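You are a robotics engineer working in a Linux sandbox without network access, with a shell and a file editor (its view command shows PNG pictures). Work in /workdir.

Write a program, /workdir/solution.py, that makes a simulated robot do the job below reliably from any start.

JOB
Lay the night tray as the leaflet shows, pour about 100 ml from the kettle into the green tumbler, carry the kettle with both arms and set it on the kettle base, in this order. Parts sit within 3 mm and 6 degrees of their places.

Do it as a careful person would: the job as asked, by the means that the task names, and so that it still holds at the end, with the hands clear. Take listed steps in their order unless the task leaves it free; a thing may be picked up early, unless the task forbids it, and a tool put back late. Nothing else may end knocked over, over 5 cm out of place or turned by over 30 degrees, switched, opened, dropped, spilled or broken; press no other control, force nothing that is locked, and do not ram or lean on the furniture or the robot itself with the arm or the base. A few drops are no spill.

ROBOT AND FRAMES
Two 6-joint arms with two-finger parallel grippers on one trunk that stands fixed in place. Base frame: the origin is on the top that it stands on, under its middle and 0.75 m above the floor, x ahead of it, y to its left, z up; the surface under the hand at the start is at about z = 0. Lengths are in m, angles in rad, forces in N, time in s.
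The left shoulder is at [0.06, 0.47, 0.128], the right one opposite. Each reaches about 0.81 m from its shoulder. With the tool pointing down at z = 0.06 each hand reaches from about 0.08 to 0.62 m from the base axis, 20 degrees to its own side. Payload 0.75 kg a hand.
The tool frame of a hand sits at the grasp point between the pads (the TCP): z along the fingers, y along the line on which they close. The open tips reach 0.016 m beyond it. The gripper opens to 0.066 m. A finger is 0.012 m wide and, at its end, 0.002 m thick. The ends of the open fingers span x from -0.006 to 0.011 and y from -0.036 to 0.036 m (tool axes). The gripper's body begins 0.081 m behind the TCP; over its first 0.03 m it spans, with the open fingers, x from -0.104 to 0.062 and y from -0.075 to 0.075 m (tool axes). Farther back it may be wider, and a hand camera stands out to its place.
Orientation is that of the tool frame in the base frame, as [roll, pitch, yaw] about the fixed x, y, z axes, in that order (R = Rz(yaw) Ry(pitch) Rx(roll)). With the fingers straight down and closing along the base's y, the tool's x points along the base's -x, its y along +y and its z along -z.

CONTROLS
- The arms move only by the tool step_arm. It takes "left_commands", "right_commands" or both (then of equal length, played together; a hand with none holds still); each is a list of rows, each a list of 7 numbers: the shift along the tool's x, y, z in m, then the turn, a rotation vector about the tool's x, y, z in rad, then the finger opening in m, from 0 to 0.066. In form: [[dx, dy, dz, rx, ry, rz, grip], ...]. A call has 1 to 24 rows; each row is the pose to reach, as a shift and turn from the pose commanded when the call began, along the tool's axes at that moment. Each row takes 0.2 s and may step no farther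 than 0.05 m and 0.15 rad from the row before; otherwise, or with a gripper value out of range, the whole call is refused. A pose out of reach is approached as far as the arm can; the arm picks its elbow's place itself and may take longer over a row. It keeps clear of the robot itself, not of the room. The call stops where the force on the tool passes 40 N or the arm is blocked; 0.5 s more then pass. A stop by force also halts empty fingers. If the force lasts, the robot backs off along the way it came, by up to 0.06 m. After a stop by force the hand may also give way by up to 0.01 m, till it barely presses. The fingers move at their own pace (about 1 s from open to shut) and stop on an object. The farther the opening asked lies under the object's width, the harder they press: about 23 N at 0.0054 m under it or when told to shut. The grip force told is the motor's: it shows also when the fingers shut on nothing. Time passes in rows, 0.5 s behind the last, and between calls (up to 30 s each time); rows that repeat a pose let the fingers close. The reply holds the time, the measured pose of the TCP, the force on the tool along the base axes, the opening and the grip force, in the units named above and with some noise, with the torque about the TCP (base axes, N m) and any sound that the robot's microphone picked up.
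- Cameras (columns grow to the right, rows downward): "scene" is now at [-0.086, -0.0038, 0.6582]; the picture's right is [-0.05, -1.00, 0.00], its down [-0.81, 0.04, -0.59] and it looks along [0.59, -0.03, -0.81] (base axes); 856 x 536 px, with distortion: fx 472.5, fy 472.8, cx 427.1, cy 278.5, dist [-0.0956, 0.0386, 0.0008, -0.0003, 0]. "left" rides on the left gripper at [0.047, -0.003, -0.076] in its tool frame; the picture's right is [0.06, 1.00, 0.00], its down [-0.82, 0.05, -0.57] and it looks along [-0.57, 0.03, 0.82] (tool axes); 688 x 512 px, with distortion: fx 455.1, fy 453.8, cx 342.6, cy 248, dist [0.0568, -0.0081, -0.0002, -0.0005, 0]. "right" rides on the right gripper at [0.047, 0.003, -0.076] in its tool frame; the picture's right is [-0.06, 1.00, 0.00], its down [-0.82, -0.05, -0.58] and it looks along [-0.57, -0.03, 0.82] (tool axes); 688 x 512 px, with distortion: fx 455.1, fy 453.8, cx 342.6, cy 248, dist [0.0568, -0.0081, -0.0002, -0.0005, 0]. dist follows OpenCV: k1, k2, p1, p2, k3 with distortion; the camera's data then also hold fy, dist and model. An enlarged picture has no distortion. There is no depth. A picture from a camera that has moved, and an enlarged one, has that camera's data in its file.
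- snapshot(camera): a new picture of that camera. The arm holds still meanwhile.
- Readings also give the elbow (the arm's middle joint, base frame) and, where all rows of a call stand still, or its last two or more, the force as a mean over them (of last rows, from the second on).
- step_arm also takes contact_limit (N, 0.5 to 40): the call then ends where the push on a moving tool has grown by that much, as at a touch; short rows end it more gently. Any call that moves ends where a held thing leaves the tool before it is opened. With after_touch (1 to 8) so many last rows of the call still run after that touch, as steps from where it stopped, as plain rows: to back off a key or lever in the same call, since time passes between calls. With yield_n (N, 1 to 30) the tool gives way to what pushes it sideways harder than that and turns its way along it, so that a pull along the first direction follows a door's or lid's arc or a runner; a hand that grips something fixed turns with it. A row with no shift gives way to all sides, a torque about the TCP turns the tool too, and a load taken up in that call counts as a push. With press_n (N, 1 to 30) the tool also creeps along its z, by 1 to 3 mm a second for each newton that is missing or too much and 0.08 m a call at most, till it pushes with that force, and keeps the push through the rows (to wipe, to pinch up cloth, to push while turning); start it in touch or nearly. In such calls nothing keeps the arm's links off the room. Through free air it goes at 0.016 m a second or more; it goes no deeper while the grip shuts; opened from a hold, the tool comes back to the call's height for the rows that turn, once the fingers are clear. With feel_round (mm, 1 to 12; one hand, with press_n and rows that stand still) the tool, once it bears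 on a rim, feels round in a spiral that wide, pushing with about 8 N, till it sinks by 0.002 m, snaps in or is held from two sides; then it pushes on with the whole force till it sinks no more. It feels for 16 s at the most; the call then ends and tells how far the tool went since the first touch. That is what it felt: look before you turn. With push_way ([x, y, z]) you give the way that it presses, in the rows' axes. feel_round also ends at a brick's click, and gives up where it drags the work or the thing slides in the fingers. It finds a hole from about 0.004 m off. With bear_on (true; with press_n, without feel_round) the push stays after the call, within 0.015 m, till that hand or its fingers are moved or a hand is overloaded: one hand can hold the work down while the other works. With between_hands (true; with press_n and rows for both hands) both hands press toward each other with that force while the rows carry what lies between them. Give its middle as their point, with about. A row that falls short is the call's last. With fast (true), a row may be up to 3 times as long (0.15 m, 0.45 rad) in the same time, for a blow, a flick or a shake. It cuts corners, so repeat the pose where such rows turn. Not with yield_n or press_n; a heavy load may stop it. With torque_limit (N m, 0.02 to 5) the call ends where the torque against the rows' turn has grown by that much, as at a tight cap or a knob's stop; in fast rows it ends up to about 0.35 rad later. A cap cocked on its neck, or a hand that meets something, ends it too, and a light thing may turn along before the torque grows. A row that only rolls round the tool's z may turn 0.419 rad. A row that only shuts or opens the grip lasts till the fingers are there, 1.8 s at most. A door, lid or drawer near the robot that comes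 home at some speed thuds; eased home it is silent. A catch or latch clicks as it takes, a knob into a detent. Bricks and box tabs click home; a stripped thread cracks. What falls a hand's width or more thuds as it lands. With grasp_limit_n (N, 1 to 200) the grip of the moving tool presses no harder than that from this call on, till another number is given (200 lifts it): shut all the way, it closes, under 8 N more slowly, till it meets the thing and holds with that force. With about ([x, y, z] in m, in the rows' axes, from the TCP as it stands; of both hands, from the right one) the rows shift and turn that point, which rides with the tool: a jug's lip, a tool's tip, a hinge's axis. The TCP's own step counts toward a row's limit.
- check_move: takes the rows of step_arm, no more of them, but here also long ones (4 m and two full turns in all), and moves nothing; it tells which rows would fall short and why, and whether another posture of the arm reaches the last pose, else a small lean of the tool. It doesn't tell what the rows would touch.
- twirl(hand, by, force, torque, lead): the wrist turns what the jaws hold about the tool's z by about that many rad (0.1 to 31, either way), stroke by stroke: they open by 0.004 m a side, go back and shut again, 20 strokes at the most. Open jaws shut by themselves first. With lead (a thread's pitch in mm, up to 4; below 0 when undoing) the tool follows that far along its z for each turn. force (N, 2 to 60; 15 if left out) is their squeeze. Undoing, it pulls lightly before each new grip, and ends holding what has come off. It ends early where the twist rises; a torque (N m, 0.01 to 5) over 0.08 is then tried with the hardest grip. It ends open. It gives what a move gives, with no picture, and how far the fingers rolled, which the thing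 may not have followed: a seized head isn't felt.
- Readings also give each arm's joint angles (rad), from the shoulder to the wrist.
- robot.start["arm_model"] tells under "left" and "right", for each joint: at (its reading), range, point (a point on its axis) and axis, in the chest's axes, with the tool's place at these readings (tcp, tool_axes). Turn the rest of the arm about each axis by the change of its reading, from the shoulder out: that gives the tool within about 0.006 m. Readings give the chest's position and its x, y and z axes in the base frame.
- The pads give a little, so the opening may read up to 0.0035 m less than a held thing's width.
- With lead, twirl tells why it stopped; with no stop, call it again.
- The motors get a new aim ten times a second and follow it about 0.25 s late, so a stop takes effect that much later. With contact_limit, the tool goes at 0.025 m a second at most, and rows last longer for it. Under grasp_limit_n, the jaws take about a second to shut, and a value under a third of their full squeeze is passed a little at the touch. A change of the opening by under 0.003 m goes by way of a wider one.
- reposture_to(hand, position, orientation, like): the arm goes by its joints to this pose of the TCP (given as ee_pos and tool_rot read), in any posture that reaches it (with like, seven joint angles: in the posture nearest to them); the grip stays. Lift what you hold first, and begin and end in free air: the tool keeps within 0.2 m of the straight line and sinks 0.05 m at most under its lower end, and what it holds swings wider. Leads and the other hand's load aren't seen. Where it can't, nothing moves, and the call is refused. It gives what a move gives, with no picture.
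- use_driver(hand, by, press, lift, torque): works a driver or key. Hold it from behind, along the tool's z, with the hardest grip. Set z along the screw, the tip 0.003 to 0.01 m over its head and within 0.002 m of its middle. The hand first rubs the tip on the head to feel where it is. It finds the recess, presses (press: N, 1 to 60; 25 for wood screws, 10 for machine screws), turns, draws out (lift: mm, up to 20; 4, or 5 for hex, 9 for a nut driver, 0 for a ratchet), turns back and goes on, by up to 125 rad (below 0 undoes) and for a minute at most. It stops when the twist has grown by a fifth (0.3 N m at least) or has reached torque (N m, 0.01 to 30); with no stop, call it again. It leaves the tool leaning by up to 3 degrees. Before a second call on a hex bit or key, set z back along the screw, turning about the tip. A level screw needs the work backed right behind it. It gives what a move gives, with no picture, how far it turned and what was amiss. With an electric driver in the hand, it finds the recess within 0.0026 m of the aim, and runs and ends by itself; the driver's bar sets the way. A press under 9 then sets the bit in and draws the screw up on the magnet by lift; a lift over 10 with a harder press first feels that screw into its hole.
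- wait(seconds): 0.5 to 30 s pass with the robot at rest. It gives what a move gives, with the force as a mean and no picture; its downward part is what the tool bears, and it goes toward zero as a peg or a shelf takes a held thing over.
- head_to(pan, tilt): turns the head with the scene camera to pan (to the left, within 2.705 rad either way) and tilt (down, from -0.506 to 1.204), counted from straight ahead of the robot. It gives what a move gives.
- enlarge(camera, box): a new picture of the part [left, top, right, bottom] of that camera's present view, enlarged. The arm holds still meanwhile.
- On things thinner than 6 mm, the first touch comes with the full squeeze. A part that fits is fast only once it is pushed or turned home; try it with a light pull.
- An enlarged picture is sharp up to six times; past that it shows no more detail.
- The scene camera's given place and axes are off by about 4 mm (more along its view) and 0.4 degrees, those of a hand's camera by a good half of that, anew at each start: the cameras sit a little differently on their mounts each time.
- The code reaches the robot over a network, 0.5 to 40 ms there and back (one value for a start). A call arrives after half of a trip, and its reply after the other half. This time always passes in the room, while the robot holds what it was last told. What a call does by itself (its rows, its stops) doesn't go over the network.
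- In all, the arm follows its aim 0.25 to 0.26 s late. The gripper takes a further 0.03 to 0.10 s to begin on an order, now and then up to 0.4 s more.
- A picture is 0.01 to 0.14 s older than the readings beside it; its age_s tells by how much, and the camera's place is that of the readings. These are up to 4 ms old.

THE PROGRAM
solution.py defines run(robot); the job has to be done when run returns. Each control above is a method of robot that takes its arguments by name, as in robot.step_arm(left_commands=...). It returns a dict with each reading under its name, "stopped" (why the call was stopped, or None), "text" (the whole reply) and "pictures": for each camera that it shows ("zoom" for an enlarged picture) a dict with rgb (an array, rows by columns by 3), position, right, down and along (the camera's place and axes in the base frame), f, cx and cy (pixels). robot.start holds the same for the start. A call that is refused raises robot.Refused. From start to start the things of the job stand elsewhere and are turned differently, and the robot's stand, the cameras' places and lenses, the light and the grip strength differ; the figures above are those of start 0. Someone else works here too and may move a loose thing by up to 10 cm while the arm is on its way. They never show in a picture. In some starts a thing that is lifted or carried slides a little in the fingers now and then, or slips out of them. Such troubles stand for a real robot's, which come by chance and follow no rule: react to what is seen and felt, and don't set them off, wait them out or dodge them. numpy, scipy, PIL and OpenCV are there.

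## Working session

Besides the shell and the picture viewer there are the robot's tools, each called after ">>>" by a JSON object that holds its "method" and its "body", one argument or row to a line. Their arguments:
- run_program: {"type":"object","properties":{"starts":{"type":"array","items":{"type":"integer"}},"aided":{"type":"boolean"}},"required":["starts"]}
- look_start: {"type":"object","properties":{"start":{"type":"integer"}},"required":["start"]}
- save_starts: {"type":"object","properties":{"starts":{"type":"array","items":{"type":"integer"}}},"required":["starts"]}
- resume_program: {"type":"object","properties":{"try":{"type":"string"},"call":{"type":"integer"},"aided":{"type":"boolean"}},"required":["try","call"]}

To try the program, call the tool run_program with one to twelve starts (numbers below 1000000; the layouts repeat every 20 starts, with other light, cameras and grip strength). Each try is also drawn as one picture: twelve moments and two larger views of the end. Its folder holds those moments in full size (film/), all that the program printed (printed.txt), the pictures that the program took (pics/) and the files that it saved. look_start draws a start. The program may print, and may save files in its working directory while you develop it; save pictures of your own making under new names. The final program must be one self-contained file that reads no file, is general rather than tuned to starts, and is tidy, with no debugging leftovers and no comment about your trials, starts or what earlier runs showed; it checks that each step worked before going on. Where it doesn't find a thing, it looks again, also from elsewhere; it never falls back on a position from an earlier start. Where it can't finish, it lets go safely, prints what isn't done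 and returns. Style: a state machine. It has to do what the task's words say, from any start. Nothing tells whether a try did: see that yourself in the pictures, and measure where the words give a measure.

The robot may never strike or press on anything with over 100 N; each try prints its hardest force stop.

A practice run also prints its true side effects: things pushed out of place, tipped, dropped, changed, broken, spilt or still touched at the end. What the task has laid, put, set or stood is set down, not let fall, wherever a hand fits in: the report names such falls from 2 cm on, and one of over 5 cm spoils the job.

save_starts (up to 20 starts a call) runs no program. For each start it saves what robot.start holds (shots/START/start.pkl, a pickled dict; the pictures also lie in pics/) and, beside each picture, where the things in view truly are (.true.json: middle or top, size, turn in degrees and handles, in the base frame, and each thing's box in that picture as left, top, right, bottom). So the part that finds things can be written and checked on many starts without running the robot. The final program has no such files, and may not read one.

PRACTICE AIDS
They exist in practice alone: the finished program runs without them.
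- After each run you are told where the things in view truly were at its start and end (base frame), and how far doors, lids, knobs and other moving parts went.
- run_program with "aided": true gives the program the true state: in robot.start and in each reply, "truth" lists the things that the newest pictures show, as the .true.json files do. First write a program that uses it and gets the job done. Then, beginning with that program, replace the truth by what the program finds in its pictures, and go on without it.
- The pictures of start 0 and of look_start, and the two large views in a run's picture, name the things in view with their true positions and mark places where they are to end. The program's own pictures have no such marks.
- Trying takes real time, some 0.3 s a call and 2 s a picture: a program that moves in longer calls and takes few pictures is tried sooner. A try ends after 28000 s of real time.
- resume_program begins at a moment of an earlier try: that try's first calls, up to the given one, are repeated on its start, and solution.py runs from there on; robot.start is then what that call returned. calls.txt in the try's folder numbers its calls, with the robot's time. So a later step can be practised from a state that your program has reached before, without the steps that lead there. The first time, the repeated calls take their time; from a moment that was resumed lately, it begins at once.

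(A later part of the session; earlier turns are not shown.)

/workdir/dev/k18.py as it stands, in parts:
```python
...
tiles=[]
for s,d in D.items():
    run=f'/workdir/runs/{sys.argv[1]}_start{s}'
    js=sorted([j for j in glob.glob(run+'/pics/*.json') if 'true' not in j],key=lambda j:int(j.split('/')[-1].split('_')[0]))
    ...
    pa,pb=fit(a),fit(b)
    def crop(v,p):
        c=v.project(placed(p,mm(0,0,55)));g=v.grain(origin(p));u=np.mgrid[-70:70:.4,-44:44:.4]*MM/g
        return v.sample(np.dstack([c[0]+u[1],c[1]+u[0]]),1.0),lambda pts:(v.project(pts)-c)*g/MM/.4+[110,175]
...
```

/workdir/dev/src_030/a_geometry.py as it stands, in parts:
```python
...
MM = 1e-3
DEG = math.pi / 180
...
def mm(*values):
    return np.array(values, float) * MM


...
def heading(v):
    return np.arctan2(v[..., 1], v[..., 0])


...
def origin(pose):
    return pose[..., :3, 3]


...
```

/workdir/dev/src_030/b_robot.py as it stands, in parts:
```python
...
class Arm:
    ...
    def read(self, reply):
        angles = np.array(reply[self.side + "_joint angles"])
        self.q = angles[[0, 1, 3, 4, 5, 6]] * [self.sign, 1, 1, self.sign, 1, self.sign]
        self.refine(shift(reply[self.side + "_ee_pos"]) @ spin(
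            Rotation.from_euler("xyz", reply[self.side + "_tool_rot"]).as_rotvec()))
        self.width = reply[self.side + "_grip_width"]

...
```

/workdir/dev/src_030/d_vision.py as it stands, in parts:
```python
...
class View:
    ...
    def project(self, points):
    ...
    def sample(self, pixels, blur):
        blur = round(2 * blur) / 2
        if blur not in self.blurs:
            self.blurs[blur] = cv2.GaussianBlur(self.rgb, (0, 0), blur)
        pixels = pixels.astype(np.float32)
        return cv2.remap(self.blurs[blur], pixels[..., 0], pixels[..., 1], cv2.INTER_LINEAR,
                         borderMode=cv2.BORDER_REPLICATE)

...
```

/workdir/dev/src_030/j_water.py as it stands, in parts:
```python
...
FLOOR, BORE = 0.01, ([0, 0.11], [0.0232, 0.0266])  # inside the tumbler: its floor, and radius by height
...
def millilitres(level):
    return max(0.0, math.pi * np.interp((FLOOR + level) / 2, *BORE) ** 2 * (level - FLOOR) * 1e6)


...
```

View /workdir/v/a.png

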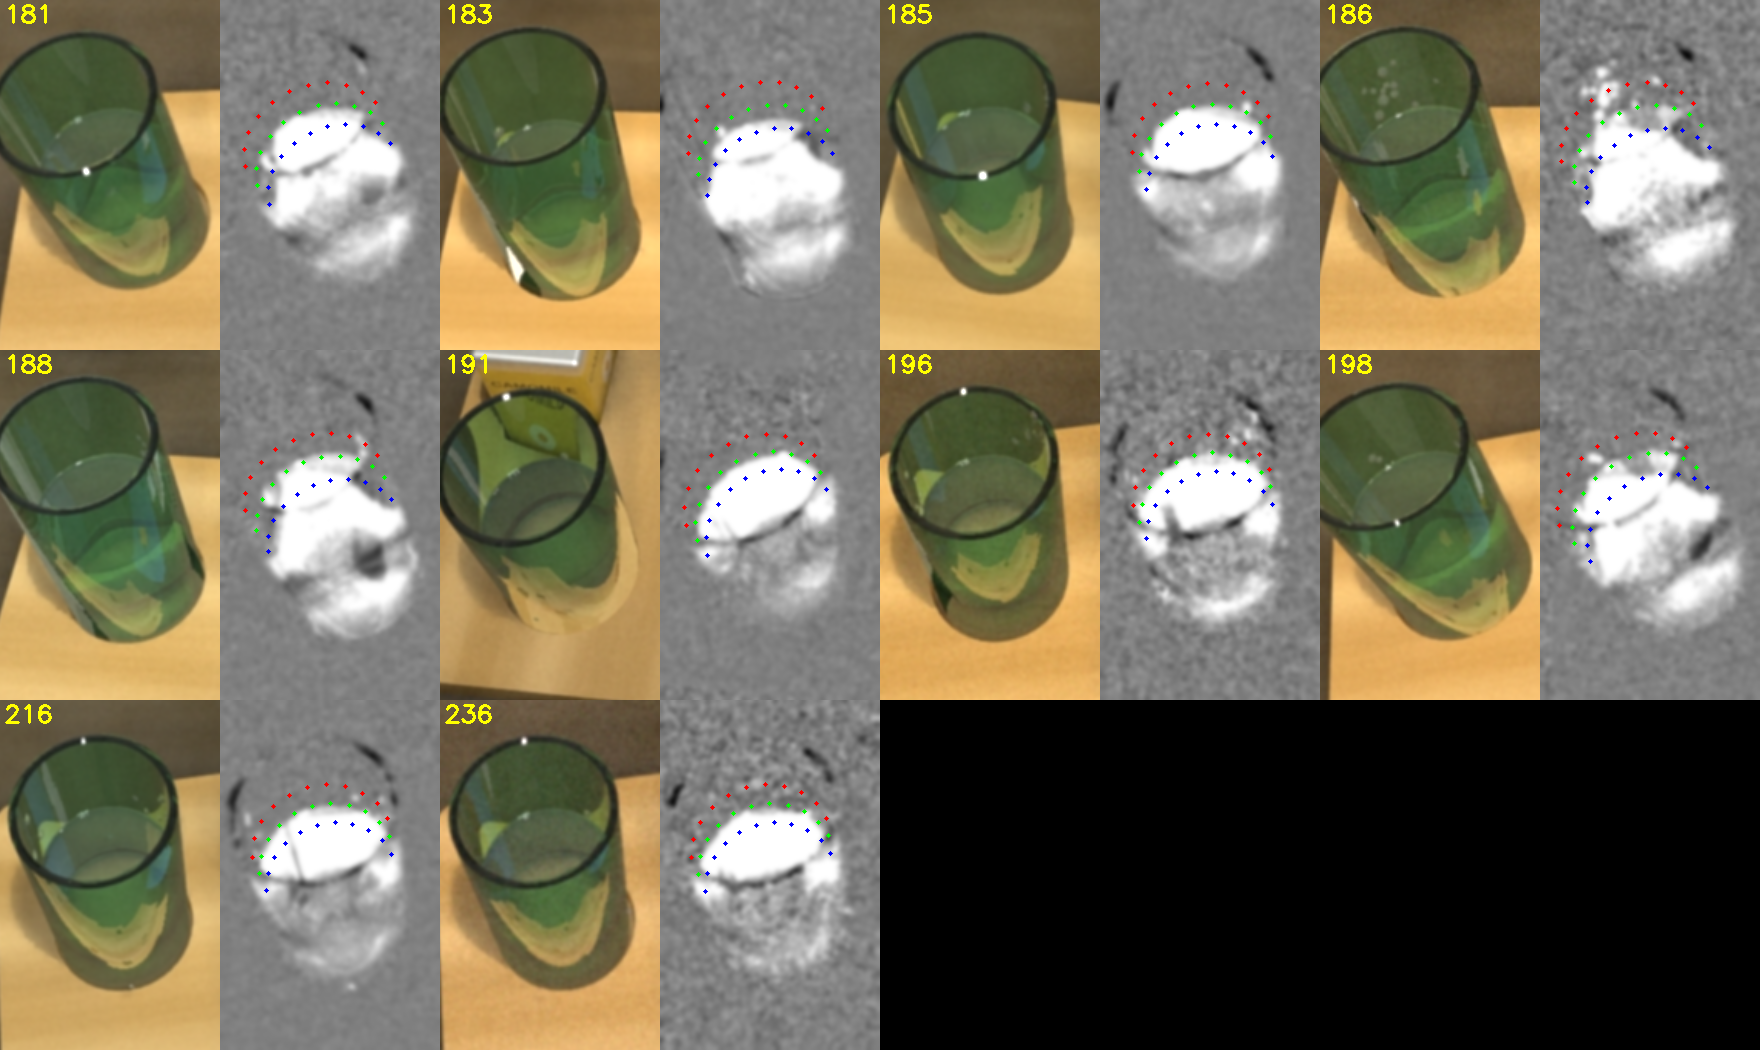

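View /workdir/v/b.png

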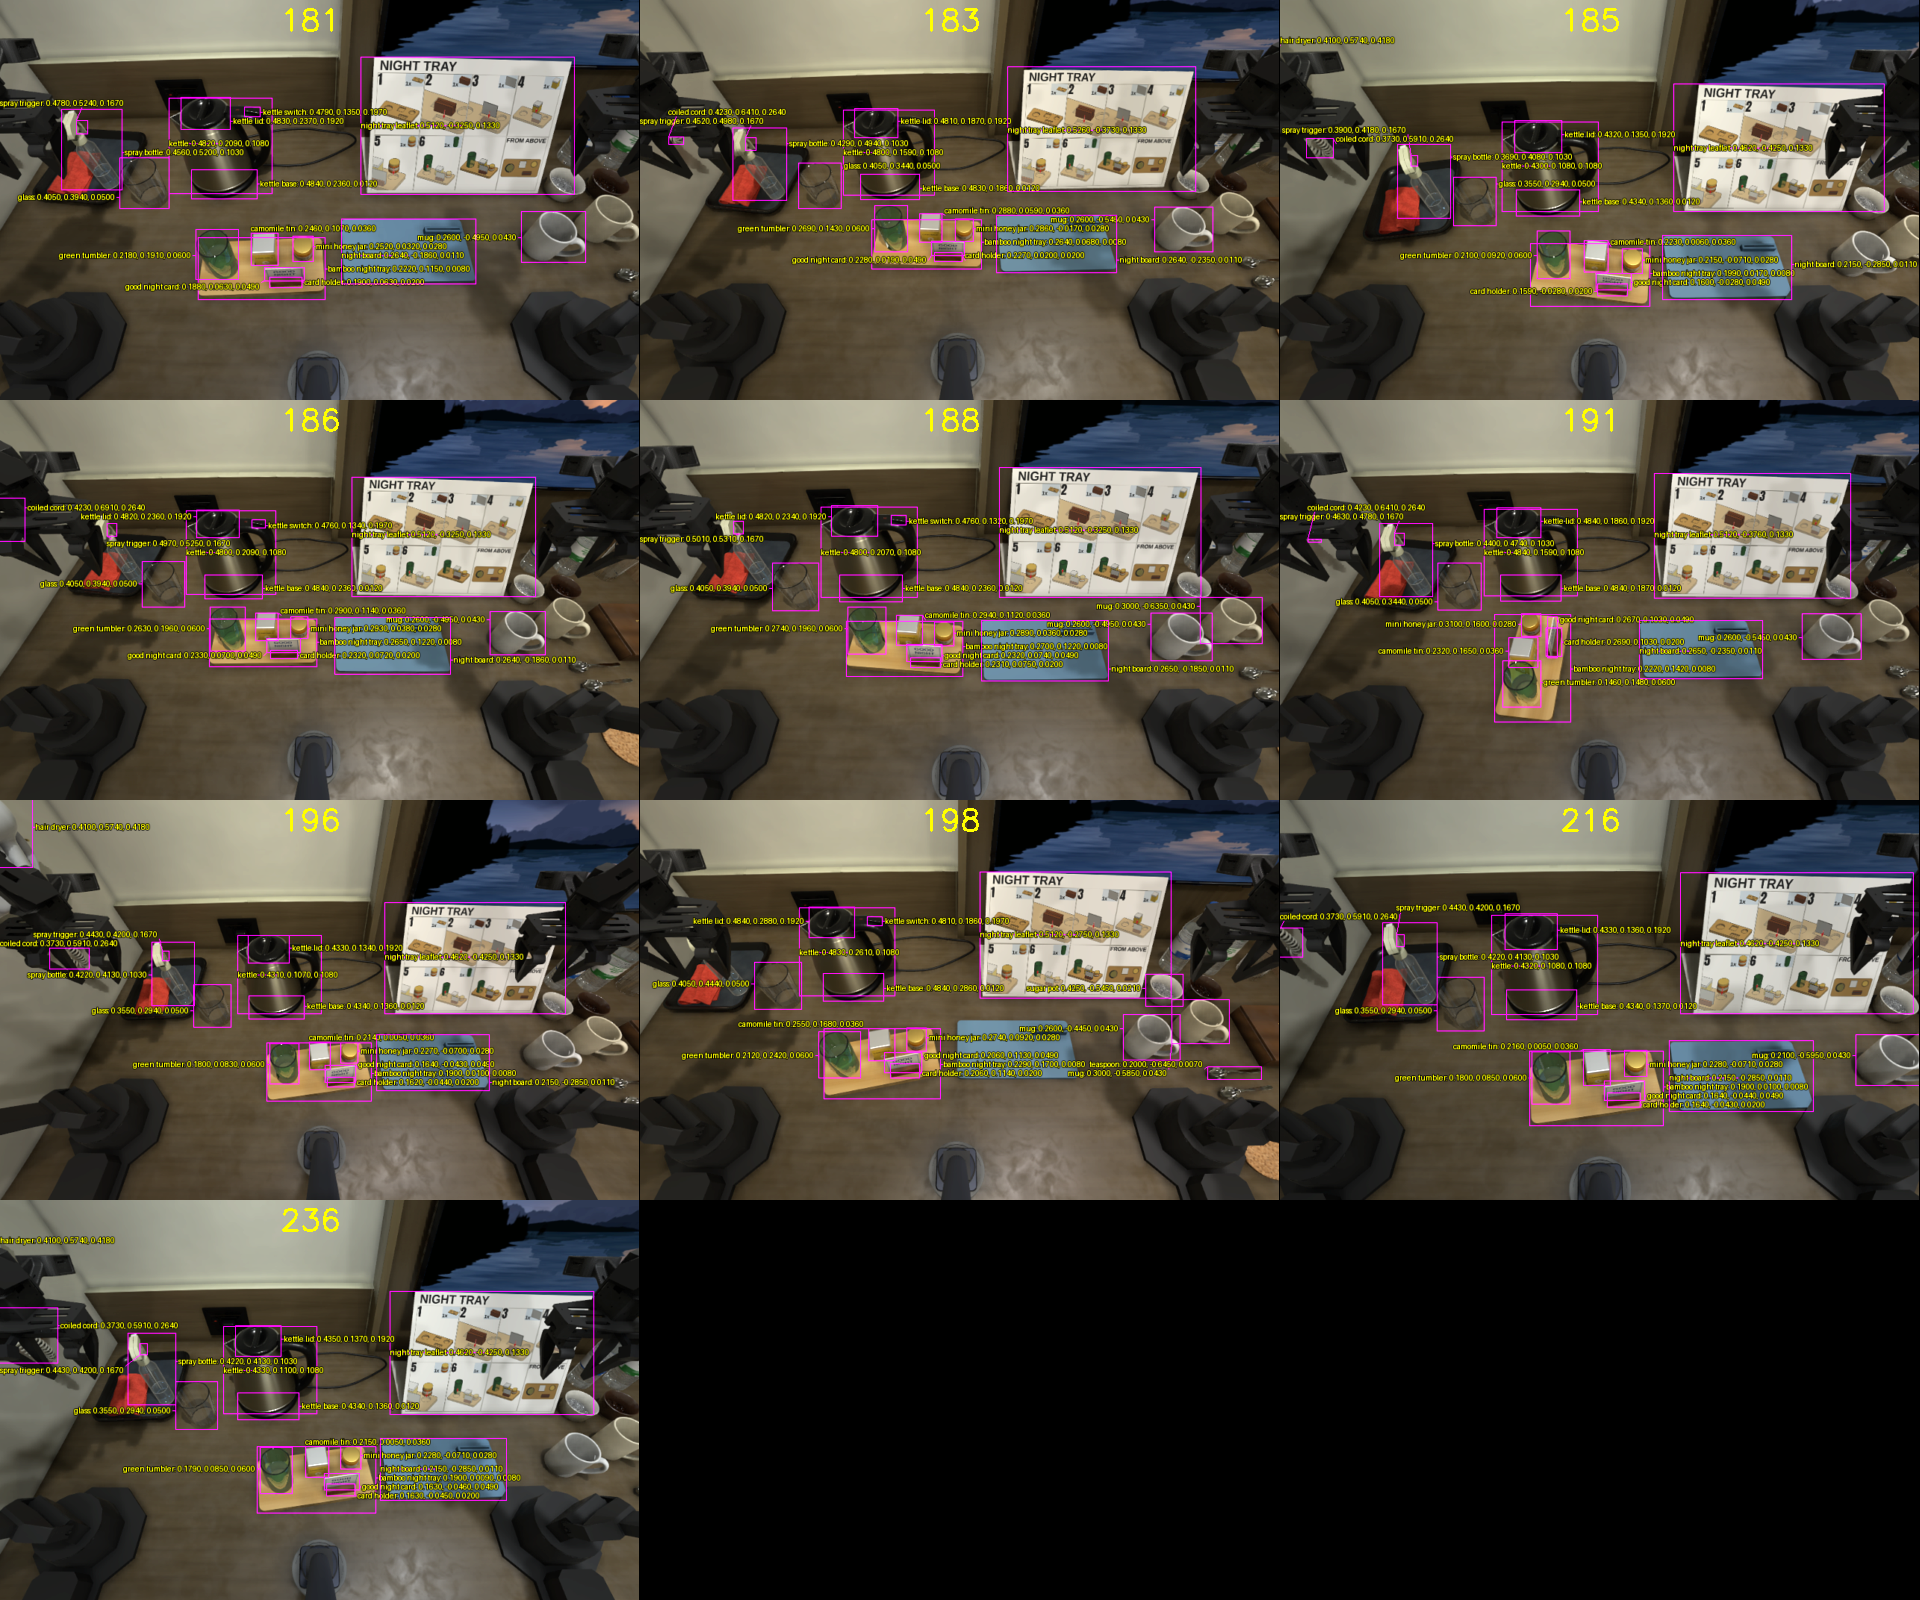

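```bash
cd /workdir; python - <<'E'
s=open('dev/k18.py').read()
a=s.index("    def crop(v,p)")
s=s[:a]+'''    ang=heading(origin(pb)-origin(b.pose))+np.linspace(-30,30,31)*DEG; arc=np.c_[np.cos(ang),np.sin(ang),0*ang]
    L=np.arange(20,95,.5)*MM
    def blue(v,p):
        c=np.log(v.sample(v.project(origin(p)+np.interp(L,*BORE)[:,None,None]*arc+L[:,None,None]*Z),2.0)+4);return c[...,2]-c[...,1]
    d=np.median(blue(b,pb)-blue(a,pa),1);k=np.argmax(d[:-8]-d[8:])+4 if 0 else np.cumsum(np.clip(d/.1,0,1)-.5).argmax()
    print(s,f"{L[k]*1e3:.1f} mm {millilitres(L[k]):.0f} ml  tumbler fit off by",((origin(pb)-mm(*d0[1],5))*1e3).round(1))
'''
s=s.replace("for s,d in D.items():","for s,d in D.items():\n    d0=d")
open('dev/k19.py','w').write(s)
E
python dev/k19.py 031 k31
```

```text
181 63.5 mm 100 ml  tumbler fit off by [ 7.  -0.   0.9]
183 56.5 mm 86 ml  tumbler fit off by [5.8 5.6 4.3]
185 64.0 mm 101 ml  tumbler fit off by [ 2.9 -1.1  0.9]
186 66.0 mm 105 ml  tumbler fit off by [ 6.9 11.5  6.5]
188 67.0 mm 107 ml  tumbler fit off by [-1.  -2.3  0.7]
191 62.5 mm 98 ml  tumbler fit off by [ 4.2  0.5 -1.4]
196 65.5 mm 104 ml  tumbler fit off by [-4.9 -5.9  1.9]
198 66.5 mm 106 ml  tumbler fit off by [1.  5.1 3.3]
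216 63.5 mm 100 ml  tumbler fit off by [-4.  -1.5  2.7]
236 62.0 mm 97 ml  tumbler fit off by [-3.3  0.3  1.2]
```

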